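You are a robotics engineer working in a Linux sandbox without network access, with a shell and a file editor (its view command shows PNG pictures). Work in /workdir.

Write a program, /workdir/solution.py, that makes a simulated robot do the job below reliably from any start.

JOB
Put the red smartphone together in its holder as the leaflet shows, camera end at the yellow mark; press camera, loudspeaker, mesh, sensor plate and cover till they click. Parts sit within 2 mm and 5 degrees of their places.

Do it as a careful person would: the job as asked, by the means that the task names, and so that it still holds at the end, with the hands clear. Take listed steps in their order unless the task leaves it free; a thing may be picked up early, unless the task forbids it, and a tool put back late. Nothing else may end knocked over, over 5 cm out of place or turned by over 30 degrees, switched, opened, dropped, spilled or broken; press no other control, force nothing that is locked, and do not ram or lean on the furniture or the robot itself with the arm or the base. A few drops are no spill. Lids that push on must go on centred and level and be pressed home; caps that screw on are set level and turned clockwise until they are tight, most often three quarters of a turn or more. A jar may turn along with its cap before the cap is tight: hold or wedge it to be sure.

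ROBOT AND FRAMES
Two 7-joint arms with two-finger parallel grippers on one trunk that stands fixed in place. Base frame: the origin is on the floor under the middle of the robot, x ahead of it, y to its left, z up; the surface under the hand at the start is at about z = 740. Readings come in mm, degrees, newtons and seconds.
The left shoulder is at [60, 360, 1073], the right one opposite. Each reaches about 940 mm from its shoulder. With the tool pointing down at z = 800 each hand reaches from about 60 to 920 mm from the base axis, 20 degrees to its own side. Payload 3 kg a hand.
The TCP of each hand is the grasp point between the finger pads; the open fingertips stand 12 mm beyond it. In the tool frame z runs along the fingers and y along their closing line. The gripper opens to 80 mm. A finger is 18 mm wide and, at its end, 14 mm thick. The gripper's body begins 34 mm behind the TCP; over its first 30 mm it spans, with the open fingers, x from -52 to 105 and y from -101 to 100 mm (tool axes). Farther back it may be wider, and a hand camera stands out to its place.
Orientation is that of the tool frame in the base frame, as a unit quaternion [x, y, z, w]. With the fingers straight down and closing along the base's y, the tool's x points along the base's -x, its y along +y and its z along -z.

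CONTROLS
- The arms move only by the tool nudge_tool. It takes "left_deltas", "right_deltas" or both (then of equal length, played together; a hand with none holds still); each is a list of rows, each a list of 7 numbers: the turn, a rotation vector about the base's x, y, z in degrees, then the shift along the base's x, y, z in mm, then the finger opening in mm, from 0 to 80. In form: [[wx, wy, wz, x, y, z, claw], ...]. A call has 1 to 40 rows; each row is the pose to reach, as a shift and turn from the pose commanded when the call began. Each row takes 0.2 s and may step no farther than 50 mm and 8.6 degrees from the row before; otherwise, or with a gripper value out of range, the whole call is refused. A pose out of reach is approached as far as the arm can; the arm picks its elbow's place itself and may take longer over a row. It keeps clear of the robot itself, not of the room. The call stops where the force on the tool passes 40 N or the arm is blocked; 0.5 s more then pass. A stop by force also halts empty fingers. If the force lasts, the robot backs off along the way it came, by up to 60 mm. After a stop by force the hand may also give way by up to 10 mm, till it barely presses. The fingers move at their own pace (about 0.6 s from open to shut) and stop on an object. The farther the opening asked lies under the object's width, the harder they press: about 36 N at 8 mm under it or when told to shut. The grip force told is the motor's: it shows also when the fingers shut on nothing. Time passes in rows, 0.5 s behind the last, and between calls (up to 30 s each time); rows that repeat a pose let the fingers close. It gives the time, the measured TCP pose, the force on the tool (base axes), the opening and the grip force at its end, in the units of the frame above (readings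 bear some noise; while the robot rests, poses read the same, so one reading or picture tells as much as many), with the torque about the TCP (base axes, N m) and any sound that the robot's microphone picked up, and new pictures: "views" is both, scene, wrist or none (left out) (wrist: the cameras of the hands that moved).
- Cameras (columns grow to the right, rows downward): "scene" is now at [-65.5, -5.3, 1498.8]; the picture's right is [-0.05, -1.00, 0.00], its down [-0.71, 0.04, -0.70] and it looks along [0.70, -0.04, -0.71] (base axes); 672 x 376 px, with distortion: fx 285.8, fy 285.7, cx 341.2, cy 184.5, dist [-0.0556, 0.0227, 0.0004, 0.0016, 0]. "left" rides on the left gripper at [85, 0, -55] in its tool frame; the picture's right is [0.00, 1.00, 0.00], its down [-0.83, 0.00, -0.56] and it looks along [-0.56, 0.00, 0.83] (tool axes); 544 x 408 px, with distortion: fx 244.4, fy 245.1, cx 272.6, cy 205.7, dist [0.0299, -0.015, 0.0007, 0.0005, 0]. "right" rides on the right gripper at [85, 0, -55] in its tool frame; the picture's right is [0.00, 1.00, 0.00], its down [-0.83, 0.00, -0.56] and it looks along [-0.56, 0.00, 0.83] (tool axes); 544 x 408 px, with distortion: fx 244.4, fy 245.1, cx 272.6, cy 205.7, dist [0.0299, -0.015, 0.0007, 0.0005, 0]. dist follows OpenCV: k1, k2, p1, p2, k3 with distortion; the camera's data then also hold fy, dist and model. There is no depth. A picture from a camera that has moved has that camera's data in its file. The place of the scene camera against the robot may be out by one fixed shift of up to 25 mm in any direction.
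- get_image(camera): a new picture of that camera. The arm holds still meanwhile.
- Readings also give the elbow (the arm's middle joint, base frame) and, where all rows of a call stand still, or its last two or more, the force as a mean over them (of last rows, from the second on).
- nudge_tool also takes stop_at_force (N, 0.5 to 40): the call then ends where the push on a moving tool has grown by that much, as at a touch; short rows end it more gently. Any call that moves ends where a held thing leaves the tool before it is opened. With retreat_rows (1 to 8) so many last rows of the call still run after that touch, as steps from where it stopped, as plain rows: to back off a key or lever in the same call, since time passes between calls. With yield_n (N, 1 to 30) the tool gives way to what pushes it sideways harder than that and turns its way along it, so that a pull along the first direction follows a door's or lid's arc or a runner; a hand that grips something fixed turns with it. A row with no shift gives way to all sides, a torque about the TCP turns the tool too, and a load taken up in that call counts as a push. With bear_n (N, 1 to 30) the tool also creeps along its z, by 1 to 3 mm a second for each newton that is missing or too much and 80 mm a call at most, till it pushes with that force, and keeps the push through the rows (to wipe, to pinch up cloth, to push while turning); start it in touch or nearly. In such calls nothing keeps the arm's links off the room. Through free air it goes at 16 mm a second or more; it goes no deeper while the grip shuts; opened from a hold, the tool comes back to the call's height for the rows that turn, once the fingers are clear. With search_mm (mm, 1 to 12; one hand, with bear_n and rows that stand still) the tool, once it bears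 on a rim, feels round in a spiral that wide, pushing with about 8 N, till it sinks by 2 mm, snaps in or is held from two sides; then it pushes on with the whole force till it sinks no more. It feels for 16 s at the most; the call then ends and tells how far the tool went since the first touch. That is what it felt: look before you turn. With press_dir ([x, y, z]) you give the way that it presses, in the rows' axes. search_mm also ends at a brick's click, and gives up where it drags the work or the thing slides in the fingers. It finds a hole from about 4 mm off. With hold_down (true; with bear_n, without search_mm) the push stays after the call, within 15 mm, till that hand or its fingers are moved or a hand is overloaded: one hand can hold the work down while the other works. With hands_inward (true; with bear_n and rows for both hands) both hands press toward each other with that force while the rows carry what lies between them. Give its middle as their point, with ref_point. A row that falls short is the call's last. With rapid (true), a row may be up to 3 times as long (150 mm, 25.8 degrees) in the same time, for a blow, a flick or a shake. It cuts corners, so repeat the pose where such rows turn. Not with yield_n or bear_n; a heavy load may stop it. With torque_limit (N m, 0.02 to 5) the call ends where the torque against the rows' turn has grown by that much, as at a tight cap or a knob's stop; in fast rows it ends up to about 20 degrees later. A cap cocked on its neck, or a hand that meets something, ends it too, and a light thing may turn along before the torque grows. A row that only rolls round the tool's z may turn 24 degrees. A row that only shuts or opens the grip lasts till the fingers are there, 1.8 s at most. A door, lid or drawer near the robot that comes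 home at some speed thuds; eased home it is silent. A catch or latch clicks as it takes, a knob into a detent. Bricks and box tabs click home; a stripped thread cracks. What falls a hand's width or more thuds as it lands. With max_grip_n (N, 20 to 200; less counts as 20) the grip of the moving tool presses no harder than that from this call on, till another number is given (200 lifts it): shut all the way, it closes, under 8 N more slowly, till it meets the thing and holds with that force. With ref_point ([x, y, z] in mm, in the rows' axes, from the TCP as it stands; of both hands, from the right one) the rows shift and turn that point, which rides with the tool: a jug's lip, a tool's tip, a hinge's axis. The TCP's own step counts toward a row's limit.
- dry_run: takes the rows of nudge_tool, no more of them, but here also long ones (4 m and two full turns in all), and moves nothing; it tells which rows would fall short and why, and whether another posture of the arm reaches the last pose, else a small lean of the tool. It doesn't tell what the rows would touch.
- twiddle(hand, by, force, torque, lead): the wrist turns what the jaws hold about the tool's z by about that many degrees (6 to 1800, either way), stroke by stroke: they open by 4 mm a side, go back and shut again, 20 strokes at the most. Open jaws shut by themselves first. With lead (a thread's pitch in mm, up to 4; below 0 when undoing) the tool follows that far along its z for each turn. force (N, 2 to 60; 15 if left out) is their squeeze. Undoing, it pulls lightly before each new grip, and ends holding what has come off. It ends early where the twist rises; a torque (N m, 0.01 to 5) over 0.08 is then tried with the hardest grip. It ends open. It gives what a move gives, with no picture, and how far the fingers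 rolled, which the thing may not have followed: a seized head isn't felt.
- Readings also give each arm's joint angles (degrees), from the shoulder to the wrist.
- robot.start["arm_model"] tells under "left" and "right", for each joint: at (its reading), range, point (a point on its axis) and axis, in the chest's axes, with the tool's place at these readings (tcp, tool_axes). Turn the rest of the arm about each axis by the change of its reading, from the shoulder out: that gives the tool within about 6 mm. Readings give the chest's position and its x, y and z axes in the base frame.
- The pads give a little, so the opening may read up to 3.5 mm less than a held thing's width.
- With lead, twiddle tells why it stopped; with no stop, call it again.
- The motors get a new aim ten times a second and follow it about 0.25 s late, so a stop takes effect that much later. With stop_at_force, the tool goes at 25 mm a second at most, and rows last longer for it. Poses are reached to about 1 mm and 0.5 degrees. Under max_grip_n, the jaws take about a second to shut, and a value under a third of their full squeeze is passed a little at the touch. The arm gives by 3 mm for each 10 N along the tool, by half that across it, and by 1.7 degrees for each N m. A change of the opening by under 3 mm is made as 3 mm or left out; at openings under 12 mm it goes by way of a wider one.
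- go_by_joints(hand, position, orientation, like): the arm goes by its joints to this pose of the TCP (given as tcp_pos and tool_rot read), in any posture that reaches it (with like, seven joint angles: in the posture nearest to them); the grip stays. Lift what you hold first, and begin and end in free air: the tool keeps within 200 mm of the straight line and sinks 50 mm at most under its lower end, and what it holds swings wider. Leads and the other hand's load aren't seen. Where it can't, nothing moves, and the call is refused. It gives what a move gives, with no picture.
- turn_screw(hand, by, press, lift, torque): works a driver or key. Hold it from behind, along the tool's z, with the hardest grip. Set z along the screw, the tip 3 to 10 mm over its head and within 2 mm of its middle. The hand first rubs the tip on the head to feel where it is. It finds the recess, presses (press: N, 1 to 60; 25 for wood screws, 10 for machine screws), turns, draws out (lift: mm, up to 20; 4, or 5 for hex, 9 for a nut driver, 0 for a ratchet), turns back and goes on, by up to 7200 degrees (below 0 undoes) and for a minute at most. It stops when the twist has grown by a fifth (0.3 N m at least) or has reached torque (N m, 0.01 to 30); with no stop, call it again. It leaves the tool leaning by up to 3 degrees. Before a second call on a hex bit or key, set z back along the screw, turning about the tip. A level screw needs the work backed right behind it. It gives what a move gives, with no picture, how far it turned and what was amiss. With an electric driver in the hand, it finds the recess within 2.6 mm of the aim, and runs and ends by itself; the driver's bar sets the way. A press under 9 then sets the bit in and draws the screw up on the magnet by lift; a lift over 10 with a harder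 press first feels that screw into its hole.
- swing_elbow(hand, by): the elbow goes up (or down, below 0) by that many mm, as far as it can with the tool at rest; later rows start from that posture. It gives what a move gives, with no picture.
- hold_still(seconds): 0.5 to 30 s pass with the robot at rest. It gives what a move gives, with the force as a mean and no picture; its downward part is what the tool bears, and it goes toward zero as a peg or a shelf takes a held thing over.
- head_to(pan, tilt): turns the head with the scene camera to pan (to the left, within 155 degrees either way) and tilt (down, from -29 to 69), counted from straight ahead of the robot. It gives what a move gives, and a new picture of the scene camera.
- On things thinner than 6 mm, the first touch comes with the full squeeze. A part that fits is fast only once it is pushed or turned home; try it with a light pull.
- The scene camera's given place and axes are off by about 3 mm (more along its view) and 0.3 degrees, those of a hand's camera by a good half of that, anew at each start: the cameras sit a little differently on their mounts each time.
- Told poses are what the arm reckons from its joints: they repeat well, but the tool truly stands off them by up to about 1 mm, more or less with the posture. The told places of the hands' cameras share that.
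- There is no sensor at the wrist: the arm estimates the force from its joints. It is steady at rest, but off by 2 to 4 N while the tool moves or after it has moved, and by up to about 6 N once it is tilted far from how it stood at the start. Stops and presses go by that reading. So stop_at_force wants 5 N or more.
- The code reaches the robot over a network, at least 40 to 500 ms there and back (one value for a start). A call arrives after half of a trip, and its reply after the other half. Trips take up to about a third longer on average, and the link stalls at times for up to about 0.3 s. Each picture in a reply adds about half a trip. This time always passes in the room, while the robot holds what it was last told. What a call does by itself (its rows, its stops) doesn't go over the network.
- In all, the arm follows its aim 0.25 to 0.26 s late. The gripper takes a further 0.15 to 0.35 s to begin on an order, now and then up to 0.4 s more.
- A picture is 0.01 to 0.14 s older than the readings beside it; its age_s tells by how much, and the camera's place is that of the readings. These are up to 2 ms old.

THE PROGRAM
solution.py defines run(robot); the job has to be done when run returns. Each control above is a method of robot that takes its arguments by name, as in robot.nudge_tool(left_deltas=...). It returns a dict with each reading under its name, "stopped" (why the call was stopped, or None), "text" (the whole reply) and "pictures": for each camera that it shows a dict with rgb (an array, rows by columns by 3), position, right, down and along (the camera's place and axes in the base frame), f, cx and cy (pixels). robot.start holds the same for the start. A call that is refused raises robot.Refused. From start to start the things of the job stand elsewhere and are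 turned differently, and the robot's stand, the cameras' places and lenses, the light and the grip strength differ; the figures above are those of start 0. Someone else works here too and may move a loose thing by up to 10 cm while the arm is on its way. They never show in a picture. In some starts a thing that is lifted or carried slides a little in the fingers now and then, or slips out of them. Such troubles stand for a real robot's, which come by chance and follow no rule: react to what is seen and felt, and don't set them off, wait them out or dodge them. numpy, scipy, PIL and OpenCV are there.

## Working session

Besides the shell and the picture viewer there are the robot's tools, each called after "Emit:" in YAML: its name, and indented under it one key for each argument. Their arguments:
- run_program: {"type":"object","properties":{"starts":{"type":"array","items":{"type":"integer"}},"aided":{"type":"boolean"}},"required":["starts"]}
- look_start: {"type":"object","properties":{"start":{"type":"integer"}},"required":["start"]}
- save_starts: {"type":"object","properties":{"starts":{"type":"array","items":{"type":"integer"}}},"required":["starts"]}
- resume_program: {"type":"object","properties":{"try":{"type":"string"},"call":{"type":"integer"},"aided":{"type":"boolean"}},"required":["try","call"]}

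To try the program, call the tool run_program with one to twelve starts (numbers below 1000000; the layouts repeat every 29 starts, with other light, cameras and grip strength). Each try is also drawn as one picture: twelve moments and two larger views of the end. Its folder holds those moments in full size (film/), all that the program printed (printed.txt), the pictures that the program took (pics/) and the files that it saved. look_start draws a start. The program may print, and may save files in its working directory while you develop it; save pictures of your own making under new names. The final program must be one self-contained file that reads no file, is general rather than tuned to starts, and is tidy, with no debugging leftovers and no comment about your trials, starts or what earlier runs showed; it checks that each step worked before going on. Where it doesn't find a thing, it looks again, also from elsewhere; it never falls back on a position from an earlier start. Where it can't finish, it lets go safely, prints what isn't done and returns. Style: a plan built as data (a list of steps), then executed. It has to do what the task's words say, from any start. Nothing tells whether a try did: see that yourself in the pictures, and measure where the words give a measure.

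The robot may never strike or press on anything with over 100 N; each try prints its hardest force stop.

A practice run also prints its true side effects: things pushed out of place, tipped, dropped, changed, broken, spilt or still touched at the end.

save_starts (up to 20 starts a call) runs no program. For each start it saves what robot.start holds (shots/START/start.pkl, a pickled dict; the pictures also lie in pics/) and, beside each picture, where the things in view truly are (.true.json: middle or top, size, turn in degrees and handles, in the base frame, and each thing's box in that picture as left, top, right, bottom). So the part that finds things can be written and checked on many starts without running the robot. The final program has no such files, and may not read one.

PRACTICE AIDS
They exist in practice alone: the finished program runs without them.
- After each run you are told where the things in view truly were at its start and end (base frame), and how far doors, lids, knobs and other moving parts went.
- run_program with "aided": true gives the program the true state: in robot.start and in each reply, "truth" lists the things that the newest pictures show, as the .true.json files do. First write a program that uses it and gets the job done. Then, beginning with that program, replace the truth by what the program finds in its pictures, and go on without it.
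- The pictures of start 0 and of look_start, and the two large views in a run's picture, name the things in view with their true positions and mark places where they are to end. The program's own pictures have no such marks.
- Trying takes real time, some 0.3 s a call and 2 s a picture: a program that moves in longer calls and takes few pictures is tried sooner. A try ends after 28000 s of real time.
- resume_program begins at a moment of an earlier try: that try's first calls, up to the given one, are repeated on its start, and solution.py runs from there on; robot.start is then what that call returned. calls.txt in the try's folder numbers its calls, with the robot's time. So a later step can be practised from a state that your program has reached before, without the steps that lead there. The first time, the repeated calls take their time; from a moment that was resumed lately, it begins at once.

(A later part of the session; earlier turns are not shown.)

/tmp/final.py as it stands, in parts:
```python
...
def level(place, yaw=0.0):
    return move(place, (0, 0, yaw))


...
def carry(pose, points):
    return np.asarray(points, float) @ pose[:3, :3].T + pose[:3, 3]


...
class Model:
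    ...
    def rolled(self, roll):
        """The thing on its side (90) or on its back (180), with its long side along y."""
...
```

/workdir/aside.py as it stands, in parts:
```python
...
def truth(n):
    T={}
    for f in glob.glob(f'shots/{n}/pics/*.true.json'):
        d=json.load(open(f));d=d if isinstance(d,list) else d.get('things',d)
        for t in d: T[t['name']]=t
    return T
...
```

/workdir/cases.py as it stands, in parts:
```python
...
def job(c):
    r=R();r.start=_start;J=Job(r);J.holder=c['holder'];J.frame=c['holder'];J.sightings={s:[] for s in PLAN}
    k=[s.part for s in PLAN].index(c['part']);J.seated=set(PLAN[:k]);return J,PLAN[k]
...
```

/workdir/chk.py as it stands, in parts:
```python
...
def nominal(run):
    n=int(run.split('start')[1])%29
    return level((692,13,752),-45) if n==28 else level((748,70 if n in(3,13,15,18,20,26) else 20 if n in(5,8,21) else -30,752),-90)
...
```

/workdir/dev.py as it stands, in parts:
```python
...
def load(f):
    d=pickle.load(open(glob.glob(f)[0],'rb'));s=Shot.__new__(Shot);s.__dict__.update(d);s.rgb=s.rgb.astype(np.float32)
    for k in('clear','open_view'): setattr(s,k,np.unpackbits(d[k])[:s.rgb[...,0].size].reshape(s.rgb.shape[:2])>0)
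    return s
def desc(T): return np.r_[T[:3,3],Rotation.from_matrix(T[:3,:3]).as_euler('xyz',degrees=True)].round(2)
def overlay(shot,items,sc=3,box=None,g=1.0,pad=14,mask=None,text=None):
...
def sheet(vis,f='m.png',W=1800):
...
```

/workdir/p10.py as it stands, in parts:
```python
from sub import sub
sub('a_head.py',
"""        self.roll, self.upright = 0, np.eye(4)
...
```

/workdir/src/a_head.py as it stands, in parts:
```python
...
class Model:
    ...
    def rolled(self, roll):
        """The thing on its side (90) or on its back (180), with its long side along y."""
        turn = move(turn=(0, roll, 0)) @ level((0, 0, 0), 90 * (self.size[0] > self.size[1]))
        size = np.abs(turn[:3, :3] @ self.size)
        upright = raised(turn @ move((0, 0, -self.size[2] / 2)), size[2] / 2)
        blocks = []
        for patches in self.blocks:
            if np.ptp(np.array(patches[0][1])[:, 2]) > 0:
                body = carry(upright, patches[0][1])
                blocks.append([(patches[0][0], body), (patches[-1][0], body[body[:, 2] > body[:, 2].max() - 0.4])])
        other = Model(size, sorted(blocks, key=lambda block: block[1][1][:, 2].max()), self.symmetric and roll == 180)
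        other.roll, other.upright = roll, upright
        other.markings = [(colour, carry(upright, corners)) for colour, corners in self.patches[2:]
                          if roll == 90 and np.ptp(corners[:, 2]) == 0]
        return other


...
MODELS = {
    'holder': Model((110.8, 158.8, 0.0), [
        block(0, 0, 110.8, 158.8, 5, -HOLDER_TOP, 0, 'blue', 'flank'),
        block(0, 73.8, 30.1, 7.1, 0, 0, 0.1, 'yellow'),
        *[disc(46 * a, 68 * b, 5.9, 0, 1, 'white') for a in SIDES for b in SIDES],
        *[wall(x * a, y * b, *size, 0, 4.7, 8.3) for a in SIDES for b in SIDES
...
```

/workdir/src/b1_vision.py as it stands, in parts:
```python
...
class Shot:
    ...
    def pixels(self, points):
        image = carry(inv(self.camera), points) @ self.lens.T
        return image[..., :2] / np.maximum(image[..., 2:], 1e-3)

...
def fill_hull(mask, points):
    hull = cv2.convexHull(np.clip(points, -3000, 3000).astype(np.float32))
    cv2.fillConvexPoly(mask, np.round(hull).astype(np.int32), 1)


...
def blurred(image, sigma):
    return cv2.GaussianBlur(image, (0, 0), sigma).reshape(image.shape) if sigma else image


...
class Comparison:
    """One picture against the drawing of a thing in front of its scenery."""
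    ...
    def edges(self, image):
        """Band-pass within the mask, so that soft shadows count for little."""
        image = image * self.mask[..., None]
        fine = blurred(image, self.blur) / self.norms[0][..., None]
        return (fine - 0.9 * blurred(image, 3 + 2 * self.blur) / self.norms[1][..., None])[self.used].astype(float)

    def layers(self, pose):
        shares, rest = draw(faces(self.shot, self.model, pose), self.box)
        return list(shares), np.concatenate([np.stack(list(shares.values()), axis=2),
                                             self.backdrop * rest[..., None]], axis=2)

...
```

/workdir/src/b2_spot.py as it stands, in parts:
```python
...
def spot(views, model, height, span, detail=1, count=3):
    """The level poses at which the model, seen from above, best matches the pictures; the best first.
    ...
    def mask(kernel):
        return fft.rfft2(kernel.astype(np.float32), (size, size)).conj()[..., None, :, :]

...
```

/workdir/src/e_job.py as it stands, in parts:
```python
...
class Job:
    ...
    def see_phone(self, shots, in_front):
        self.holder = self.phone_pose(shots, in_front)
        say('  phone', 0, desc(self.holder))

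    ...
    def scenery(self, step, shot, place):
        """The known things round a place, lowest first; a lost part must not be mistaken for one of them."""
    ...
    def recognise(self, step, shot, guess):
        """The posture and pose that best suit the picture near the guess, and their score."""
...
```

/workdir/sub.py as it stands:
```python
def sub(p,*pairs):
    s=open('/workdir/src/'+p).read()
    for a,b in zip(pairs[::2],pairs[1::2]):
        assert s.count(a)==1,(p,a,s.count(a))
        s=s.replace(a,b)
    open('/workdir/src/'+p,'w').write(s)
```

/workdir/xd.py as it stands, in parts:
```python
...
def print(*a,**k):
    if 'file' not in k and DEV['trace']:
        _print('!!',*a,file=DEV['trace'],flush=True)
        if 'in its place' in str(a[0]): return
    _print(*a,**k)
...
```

View /workdir/m.png

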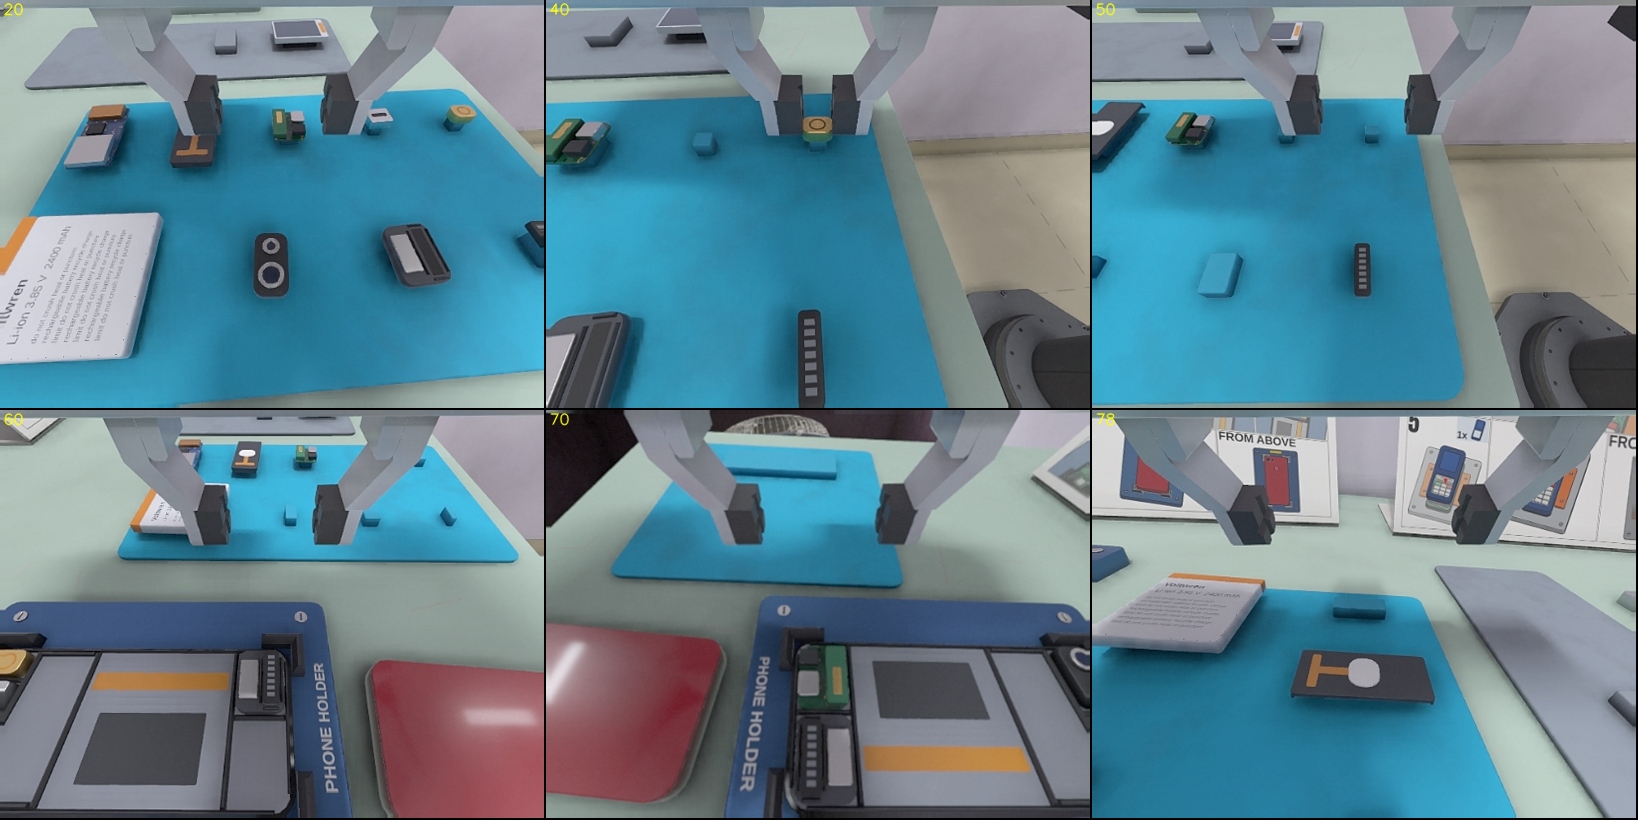

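```bash
cd /workdir && cat > t4.py <<'E'
from dev import *
m=MODELS['cover']
for n in range(56,98):
    s=load(f'runs/037_start148/s{n:03d}_*');c=s.pixels(np.array([600.,60,750]))
    if not(-60<c[0]<600 and -30<c[1]<330) or carry(inv(s.camera),[600.,60,750])[2]<40: continue
    r=max((fit([s],m,level((598,y,740),88),[8,8,0,0,0,8],blurs=ROUGH) for y in(49,62,76)),key=lambda r:r.score)
    print(n,desc(r.pose)[[0,1,5]],round(r.score,2))
m=MODELS['camera'].rolled(90);V=[]
for n in(42,87,72):
    s=load(f'runs/037_start152/s{n:03d}_*')
    for yaw in(90,-90):
        r=fit([s],m,level((751,-104,740),yaw),[3,3,3,6,6,8],blurs=ROUGH);print(n,desc(r.pose),round(r.score,2));V.append(overlay(s,[(m,r.pose)],sc=4))
    print([(desc(l.pose)[[0,1,5]].round(),round(l.score,2)) for h in(743,745) for l in spot([(s,(750,-103))],m,h,25,detail=2,count=2)])
sheet(V)
E
python t4.py
```

```text
56 [594.63  78.2   85.35] 0.07
59 [591.    78.46  85.54] 0.55
60 [591.09  78.54  85.28] 0.61
61 [590.97  77.89  85.61] 0.55
66 [591.77  77.2   85.13] 0.46
67 [591.46  78.16  85.22] 0.63
69 [591.5   77.04  85.33] 0.47
70 [591.44  77.57  85.6 ] 0.52
71 [591.74  76.78  85.3 ] 0.44
83 [591.42  78.31  85.05] 0.68
84 [597.06  78.06  85.16] 0.11
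85 [595.54  75.41  84.19] 0.26
86 [592.95  75.73  84.63] 0.59
87 [593.58  70.68  84.27] 0.6
88 [593.77  72.03  83.91] 0.58
89 [594.19  71.69  84.17] 0.56
90 [595.25  65.46  83.74] 0.51
91 [594.96  67.07  82.96] 0.53
92 [595.74  66.67  83.61] 0.57
93 [595.83  61.29  82.35] 0.48
94 [596.27  61.15  83.14] 0.53
95 [597.21  56.65  82.98] 0.35
96 [597.42  56.51  82.44] 0.58
42 [ 751.16 -106.69  751.95   -3.19  -10.31   85.78] -0.56
42 [ 750.39 -106.37  740.42    2.23  -20.17  -92.68] -0.45
[(array([ 750., -106.,  -95.]), 0.07), (array([ 778., -130.,    5.]), 0.04), (array([ 778., -128.,    5.]), 0.1), (array([ 751., -107., -100.]), 0.04)]
87 [ 749.43 -106.75  751.23   -4.99  -10.96   85.  ] -0.49
87 [ 750.45 -106.45  739.58    4.03  -20.74  -93.72] -0.17
[(array([ 778., -130.,    5.]), 0.17), (array([ 749., -106.,  -95.]), 0.1), (array([ 778., -130.,    5.]), 0.2), (array([ 748., -106.,  -95.]), 0.08)]
72 [ 751.13 -106.63  751.82   -1.89  -10.68   87.69] -0.53
72 [ 750.65 -106.21  739.85    2.66  -20.84  -90.86] -0.28
[(array([ 750., -106.,  -95.]), 0.1), (array([ 778., -130.,    5.]), 0.0), (array([ 778., -128.,    5.]), 0.09), (array([ 751., -107.,  -95.]), 0.06)]
```

View /workdir/m.png

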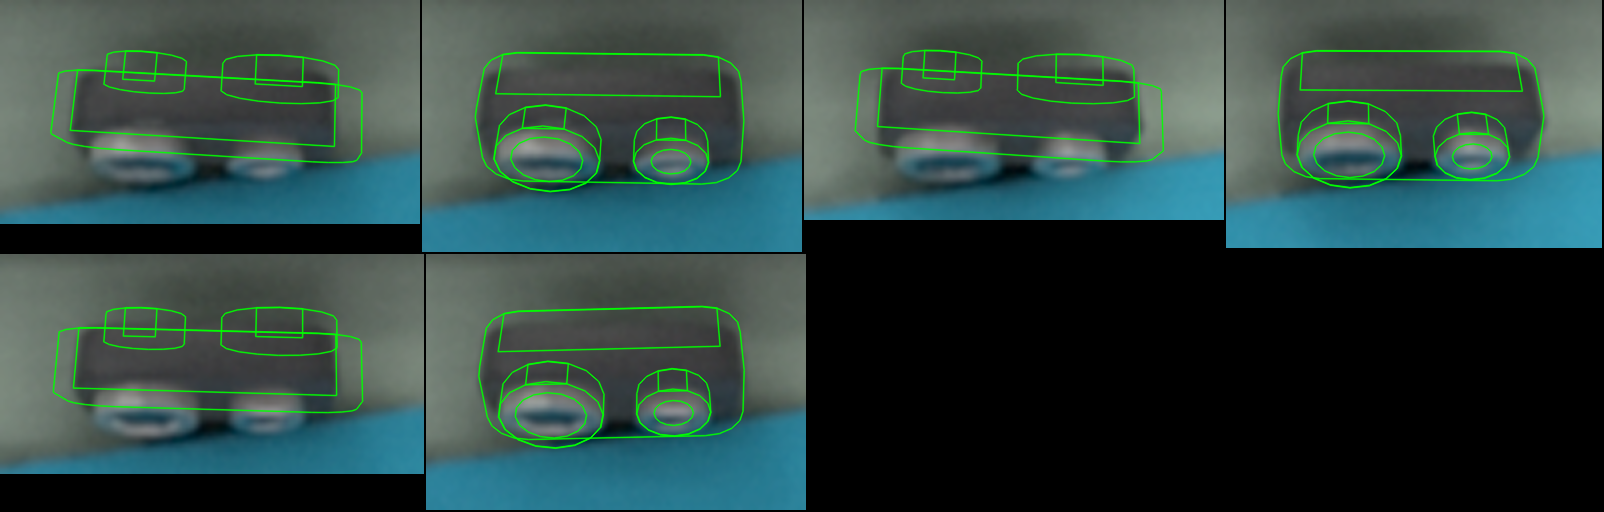

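```bash
cd /workdir && cat > t5.py <<'E'
from dev import *
import re
# all shots in which a small part truly lies on its side
out=[]
for f in sorted(glob.glob('runs/0[123]*/trace.txt')):
    run=f.split('/')[1];part=None;last=None
    L=open(f).read().split('\n')
    for i,l in enumerate(L):
        if '=====' in l: part=l.split('===== ')[1].split(' real')[0]
        if 'upsetting' in l: part=l.split('upsetting ')[1].strip()
        if (m:=re.search(r'\[s(\d+)\] \((.*)\)',l)): last=(int(m.group(1)),eval(m.group(2)))
        if re.search(r' above \w+ ',l) and last and part in MODELS and MODELS[part].small and 75<last[1][2]<105:
            fs=glob.glob(f'runs/{run}/s{last[0]:03d}_*')
            if not fs: continue
            s=load(fs[0]);c=np.array(last[1][0]);d=(c-s.camera[:3,3])
            if np.hypot(*d[:2])<45: out.append((run,part,last[0],last[1],l.split('above ')[1].split()[1],l.split()[-1]))
seen=set();C=[]
for o in out:
    k=(o[0],o[1],tuple(np.round(np.array(o[3][0][:2])/6)))
    if k in seen: continue
    seen.add(k);C.append(o);print(o)
pickle.dump(C,open('side.pkl','wb'))
E
python t5.py
```

```text
('023_start30', 'port board', 110, ([650.0, -75.0, 749.0], -93.0, 92, [740.0, 758.0]), '[', '0')
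('028_start71', 'earpiece', 139, ([816.0, 0.0, 746.0], -46.0, 90, [740.0, 751.0]), '90', '0.66')
('030_start67', 'earpiece', 33, ([770.0, -90.0, 746.0], -98.0, 90, [740.0, 751.0]), '90', '0.73')
('030_start67', 'earpiece', 40, ([626.0, -29.0, 746.0], 90.0, 90, [740.0, 751.0]), '90', '0.39')
('037_start135', 'earpiece', 61, ([778.0, -103.0, 746.0], 173.0, 90, [740.0, 751.0]), '180', '0.54')
('037_start135', 'earpiece', 64, ([572.0, -60.0, 746.0], 91.0, 90, [740.0, 751.0]), '90', '0.58')
('037_start135', 'earpiece', 90, ([573.0, -61.0, 746.0], 90.0, 90, [740.0, 751.0]), '90', '0.53')
('037_start143', 'mesh', 94, ([694.0, -44.0, 762.0], -90.0, 90, [759.0, 765.0]), 'None', '0')
('037_start152', 'camera', 33, ([751.0, -105.0, 746.0], 0.0, 90, [740.0, 753.0]), 'None', '0')
```

```bash
cd /workdir && cat > t6.py <<'E'
from dev import *
m=MODELS['camera'].rolled(90);V=[]
for n in(42,87):
    s=load(f'runs/037_start152/s{n:03d}_*')
    for sp in([3,3,3,6,6,8],[3,3,0,0,0,8]):
        r=fit([s],m,level((751,-105.5,740),-90),sp,blurs=ROUGH);print(desc(r.pose),round(r.score,2))
        c=Comparison(s,m,r.pose,(),(),False,0);names,L=c.layers(r.pose);l,t,w,h=c.box;im=s.rgb[t:t+h,l:l+w]
        col=np.linalg.lstsq(L[c.used],im[c.used],rcond=None)[0]
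        print({k:(v.round().tolist(),COLOURS.get(k)) for k,v in zip(names+['ground'],col)})
        B=c.edges(L);own=len(names);usual=np.array([COLOURS[k] for k in names],float);rest=np.linalg.pinv(B[:,own:],1e-4);d=B[:,:own]@usual;d-=B[:,own:]@(rest@d)
        print('gain',(d*c.seen).sum()/(d**2).sum(),'without',(c.seen**2).sum(),'after ground',((c.seen-B[:,own:]@(rest@c.seen))**2).sum(),'drawn',(d**2).sum())
        for x in(im,L@np.vstack([0.8*usual,col[-1:]]).astype(np.float32)): V.append(cv2.resize(np.clip(x*2.5*c.mask[...,None],0,255).astype(np.uint8),None,fx=4,fy=4))
sheet(V,W=1500)
E
python t6.py
```

```text
[ 749.73 -108.68  751.32   -3.31   -0.38  -89.97] -0.45
{'glass': ([17.0, 41.0, 48.0], (25, 26, 38)), 'silver': ([28.0, 57.0, 66.0], (135, 132, 136)), 'black': ([35.0, 36.0, 36.0], (24, 25, 28)), 'soot': ([49.0, 60.0, 60.0], (16, 17, 20)), 'flank': ([-63.0, 42.0, 88.0], (50, 55, 60)), 'ground': ([41.0, 67.0, 69.0], None)}
gain 0.08942436730867077 without 995287.036864598 after ground 922628.9485395276 drawn 1842016.945800386
[ 750.19 -105.64  740.      0.      0.    -89.24] -0.24
{'glass': ([12.0, 36.0, 44.0], (25, 26, 38)), 'silver': ([33.0, 58.0, 67.0], (135, 132, 136)), 'black': ([37.0, 38.0, 38.0], (24, 25, 28)), 'soot': ([43.0, 52.0, 55.0], (16, 17, 20)), 'flank': ([-79.0, 30.0, 73.0], (50, 55, 60)), 'ground': ([36.0, 58.0, 62.0], None)}
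gain 0.1073693587872143 without 878694.4526575927 after ground 762556.0925363365 drawn 1388834.6937407851
[ 749.1  -107.82  743.3    -1.45  -10.72  -88.25] -0.62
{'glass': ([27.0, 51.0, 60.0], (25, 26, 38)), 'silver': ([22.0, 61.0, 74.0], (135, 132, 136)), 'black': ([36.0, 35.0, 36.0], (24, 25, 28)), 'soot': ([48.0, 55.0, 56.0], (16, 17, 20)), 'flank': ([-68.0, 113.0, 194.0], (50, 55, 60)), 'ground': ([46.0, 75.0, 78.0], None)}
gain -0.010360000900397058 without 1167344.7093838034 after ground 1010252.2149798049 drawn 2690260.7319720564
[ 749.84 -105.66  740.      0.      0.    -87.89] -0.17
{'glass': ([20.0, 44.0, 53.0], (25, 26, 38)), 'silver': ([30.0, 61.0, 72.0], (135, 132, 136)), 'black': ([38.0, 38.0, 39.0], (24, 25, 28)), 'soot': ([46.0, 57.0, 60.0], (16, 17, 20)), 'flank': ([-78.0, 54.0, 106.0], (50, 55, 60)), 'ground': ([43.0, 69.0, 72.0], None)}
gain 0.12187543645913863 without 1093413.1871295527 after ground 919156.5593370029 drawn 1459609.836175867
```

View /workdir/m.png

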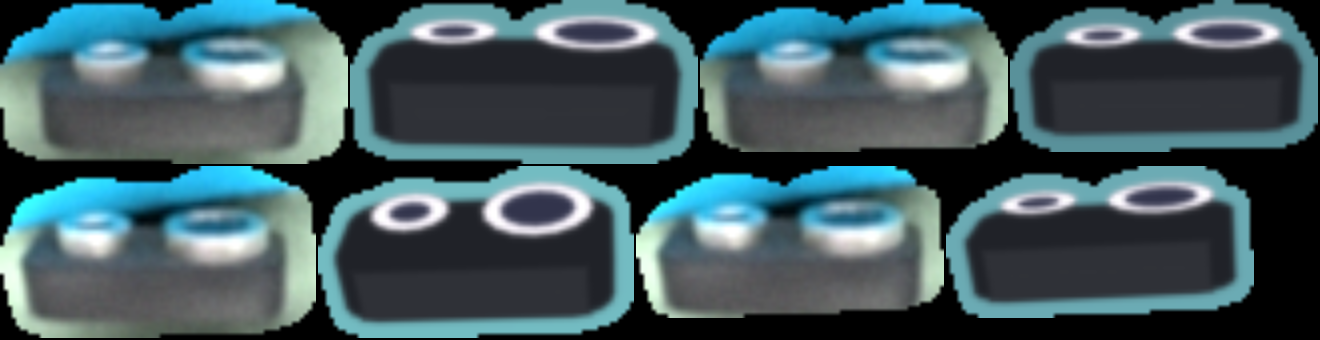

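```bash
cd /workdir && cat > t7.py <<'E'
from cases import *
C=pickle.load(open('side.pkl','rb'));C=[c for c in C if c[1]!='camera']+[('037_start152','camera',n,([751,-105,746],0,90,[740,753]),0,0) for n in(42,72,87)]+[('037_start143','mesh',n,([694,-44,762],-90,90,[759,765]),0,0) for n in (104,111)]
V=[]
for run,part,n,t,_,_ in C:
    s=load(f'runs/{run}/s{n:03d}_*');m=MODELS[part].rolled(90)
    J,step=job(dict(holder=level((748,-30,752),-90),part=part));J.upset={step};J.see_phone([s],[]) if part=='mesh' else 0
    B=J.scenery(step,s,level(t[0]))
    r=max((fit([s],m,level((*t[0][:2],t[3][0]),y),[3,3,1,4,4,8],B,blurs=ROUGH) for y in range(0,360,30)),key=lambda r:r.score)
    sc,f=J.recognise(step,s,Thing(MODELS[part],level((*t[0][:2],745 if t[3][0]<750 else 757),-90)))
    print(run,part,n,t[0],'near truth',desc(r.pose).round(),round(r.score,2),'| recognise',f and (f.model.roll,desc(f.pose).round()),round(sc,2));V.append(overlay(s,[(m,r.pose)],sc=4))
sheet(V,W=1500)
E
python t7.py; python - <<'E'
from sub import sub
sub('a_head.py',"""        other.markings = [(colour, carry(upright, corners)) for colour, corners in self.patches[2:]
                          if roll == 90 and np.ptp(corners[:, 2]) == 0]
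""","""        # What stands out from its face is seen from one side only, with the colours of top and flank swapped.
        other.markings = [(colour, carry(upright, corners)) for patches in self.blocks[1:] if roll == 90
                          for (colour, _), (_, corners) in zip(reversed(patches), patches)]
""")
E
echo; python t7.py
```

```text
023_start30 port board 110 [650.0, -75.0, 749.0] near truth [650. -75. 740.  -0.   9.  -7.] 0.18 | recognise (90, array([665., -44., 766.,   2., -20.,   0.])) 0.28
028_start71 earpiece 139 [816.0, 0.0, 746.0] near truth [816.  -2. 739.   4.  11. 109.] 0.68 | recognise (90, array([817.,  -2., 736.,   3.,  13., 109.])) 0.67
030_start67 earpiece 33 [770.0, -90.0, 746.0] near truth [770. -90. 740.  -1.   2.  90.] 0.76 | recognise (90, array([770., -91., 740.,  -1.,   4.,  90.])) 0.72
030_start67 earpiece 40 [626.0, -29.0, 746.0] near truth [626. -32. 744.   1.   8.  89.] 0.42 | recognise (90, array([628., -33., 747.,  -8.,   9.,  86.])) 0.38
037_start135 earpiece 61 [778.0, -103.0, 746.0] near truth [ 778. -103.  741.   -1.    2. -165.] 0.55 | recognise (180, array([801., -51., 749.,  -4.,   4.,  86.])) 0.57
037_start135 earpiece 64 [572.0, -60.0, 746.0] near truth [572. -62. 741.   1.  -6. -90.] 0.63 | recognise (90, array([573., -58., 741.,   9.,  13., -87.])) 0.57
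037_start135 earpiece 90 [573.0, -61.0, 746.0] near truth [577. -58. 742.   9.  12. -88.] 0.57 | recognise (90, array([578., -57., 745.,  14.,  16., -86.])) 0.5
037_start143 mesh 94 [694.0, -44.0, 762.0] near truth [694. -42. 759.   0.   2.   0.] 0.52 | recognise (90, array([745., -57., 758., -10.,  12., -90.])) 0.16
037_start152 camera 42 [751, -105, 746] near truth [ 749. -108.  743.    8.   10.   95.] -0.11 | recognise (180, array([811., -53., 742.,  11.,  20., 103.])) 0.11
037_start152 camera 72 [751, -105, 746] near truth [ 751. -105.  740.   -8.    6.  112.] -0.15 | recognise None 0
037_start152 camera 87 [751, -105, 746] near truth [ 749. -108.  740.    5.   15.   94.] 0.01 | recognise (180, array([ 750., -103.,  743.,    4.,    0.,   94.])) 0.13
037_start143 mesh 104 [694, -44, 762] near truth [694. -43. 759.   1.   1.   0.] 0.34 | recognise (90, array([701., -47., 745.,   0.,   5.,   0.])) 0.29
037_start143 mesh 111 [694, -44, 762] near truth [697. -42. 758.  -2.   3.  -1.] 0.22 | recognise (180, array([721., -22., 758.,  -4.,  -4.,  -1.])) 0.14

023_start30 port board 110 [650.0, -75.0, 749.0] near truth [650. -75. 740.  -0.   9.  -7.] 0.18 | recognise (90, array([665., -44., 766.,   2., -20.,   0.])) 0.28
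028_start71 earpiece 139 [816.0, 0.0, 746.0] near truth [816.  -2. 739.   4.  11. 109.] 0.68 | recognise (90, array([817.,  -2., 736.,   3.,  13., 109.])) 0.67
030_start67 earpiece 33 [770.0, -90.0, 746.0] near truth [770. -90. 740.  -1.   2.  90.] 0.76 | recognise (90, array([770., -91., 740.,  -1.,   4.,  90.])) 0.72
030_start67 earpiece 40 [626.0, -29.0, 746.0] near truth [626. -32. 744.   1.   8.  89.] 0.42 | recognise (90, array([628., -33., 747.,  -8.,   9.,  86.])) 0.38
037_start135 earpiece 61 [778.0, -103.0, 746.0] near truth [ 778. -103.  741.   -1.    2. -165.] 0.55 | recognise (180, array([801., -51., 749.,  -4.,   4.,  86.])) 0.57
037_start135 earpiece 64 [572.0, -60.0, 746.0] near truth [572. -62. 741.   1.  -6. -90.] 0.63 | recognise (90, array([573., -58., 741.,   9.,  13., -87.])) 0.57
037_start135 earpiece 90 [573.0, -61.0, 746.0] near truth [577. -58. 742.   9.  12. -88.] 0.57 | recognise (90, array([578., -57., 745.,  14.,  16., -86.])) 0.5
037_start143 mesh 94 [694.0, -44.0, 762.0] near truth [694. -42. 759.   0.   2.   0.] 0.52 | recognise (90, array([745., -57., 758., -10.,  12., -90.])) 0.16
037_start152 camera 42 [751, -105, 746] near truth [ 750. -107.  742.   -2.  -11.  -90.] 0.19 | recognise (180, array([811., -53., 742.,  11.,  20., 103.])) 0.11
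037_start152 camera 72 [751, -105, 746] near truth [ 750. -107.  741.   -2.  -11.  -89.] 0.28 | recognise None 0
037_start152 camera 87 [751, -105, 746] near truth [ 750. -107.  741.    2.  -11.  -91.] 0.3 | recognise (180, array([ 750., -103.,  743.,    4.,    0.,   94.])) 0.13
037_start143 mesh 104 [694, -44, 762] near truth [694. -43. 759.   1.   1.   0.] 0.34 | recognise (90, array([701., -47., 745.,   0.,   5.,   0.])) 0.29
037_start143 mesh 111 [694, -44, 762] near truth [697. -42. 758.  -2.   3.  -1.] 0.22 | recognise (180, array([721., -22., 758.,  -4.,  -4.,  -1.])) 0.14
```

View /workdir/m.png

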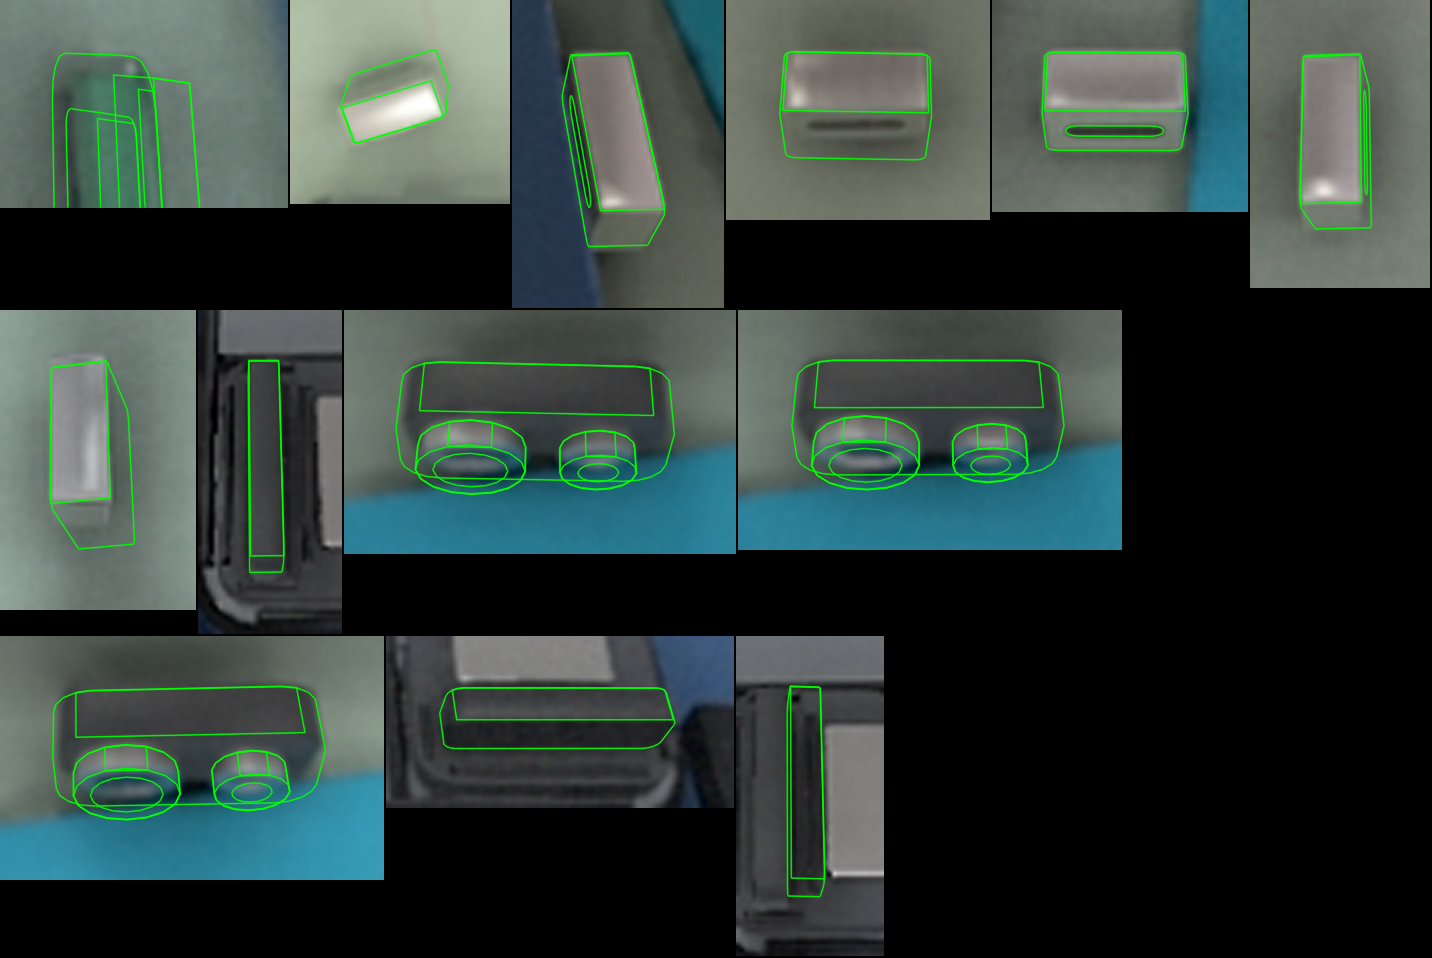

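```bash
cd /workdir && cat > t8.py <<'E'
from aside import *
P={}
for n in range(29):
    T=truth(n);H=nominal(f'start{n}')
    for k,t in T.items(): P.setdefault(k,[]).append((*carry(inv(H),t['centre'])[:2],n))
for k,v in P.items(): v=np.array(v);print(k,len(v),v[:,:2].min(0).round(),v[:,:2].max(0).round())
print(sorted(P['compact back cover'],key=lambda p:-p[1])[:4]);print([t for t in truth(11).values() if 'leaf' in t['name'] or 'mat' in t['name']])
E
python t8.py
```

```text
compact phone frame 29 [-223. -107.] [-194.   66.]
earpiece 29 [ 182. -136.] [228. -45.]
vibration motor 29 [ 178. -186.] [230. -95.]
charging port board 29 [184. -84.] [227.   7.]
small main board 29 [182.  22.] [226. 112.]
compact battery 29 [104.   7.] [144.  96.]
twin camera 29 [103. -67.] [145.  22.]
loudspeaker 29 [ 101. -123.] [146. -34.]
slotted speaker mesh 29 [  97. -179.] [148. -90.]
fingerprint sensor plate 29 [185. -32.] [225.  59.]
compact back cover 29 [-136. -167.] [ 21. 136.]
new small screen 29 [ 340. -108.] [ 340. -108.]
parts mat 29 [-179.  -69.] [340.  21.]
keypad 27 [475. -36.] [475. -36.]
front cover 10 [475. -10.] [475. -10.]
leaflet 1 [  6. 306.] [  6. 306.]
[(np.float64(-89.99999999999997), np.float64(136.0), 11), (np.float64(-123.99999999999997), np.float64(125.0), 2), (np.float64(-112.99999999999997), np.float64(116.0), 12), (np.float64(-91.0), np.float64(82.0), 20)]
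[{'name': 'parts mat', 'centre': [728.0, -370.0, 745.0], 'size': [104.0, 250.0, 10.0], 'yaw': -90.0, 'tilt': 0, 'foot_top_z': [740.0, 750.0], 'box': [-6, 186, 27, 236]}]
```

```bash
cd /workdir && cat > t9.py <<'E'
from dev import *
rng=np.random.default_rng(0);V=[]
fs=sorted(glob.glob('runs/0[23]*/s*.pkl'));print(len(fs))
def mats(s):
    red,green,blue=np.moveaxis(blurred(s.rgb,0.7),2,0)
    teal=np.uint8(np.minimum(green,blue)>2*red+5)
    mask=np.zeros_like(teal)
    for c in cv2.findContours(teal,cv2.RETR_EXTERNAL,cv2.CHAIN_APPROX_SIMPLE)[0]:
        if cv2.contourArea(c)>1500: fill_hull(mask,c)
    return teal,mask
for f in rng.choice(fs,42):
    s=load(f);t,m=mats(s);im=(255*np.clip(s.rgb/255,0,1)**.7).astype(np.uint8)
    cv2.drawContours(im,cv2.findContours(m,cv2.RETR_EXTERNAL,cv2.CHAIN_APPROX_SIMPLE)[0],-1,(255,0,0),2)
    V.append(cv2.resize(im[::-1,::-1],(272,204),interpolation=cv2.INTER_AREA))
sheet(V,W=1920)
E
python t9.py
```

```text
7722
```

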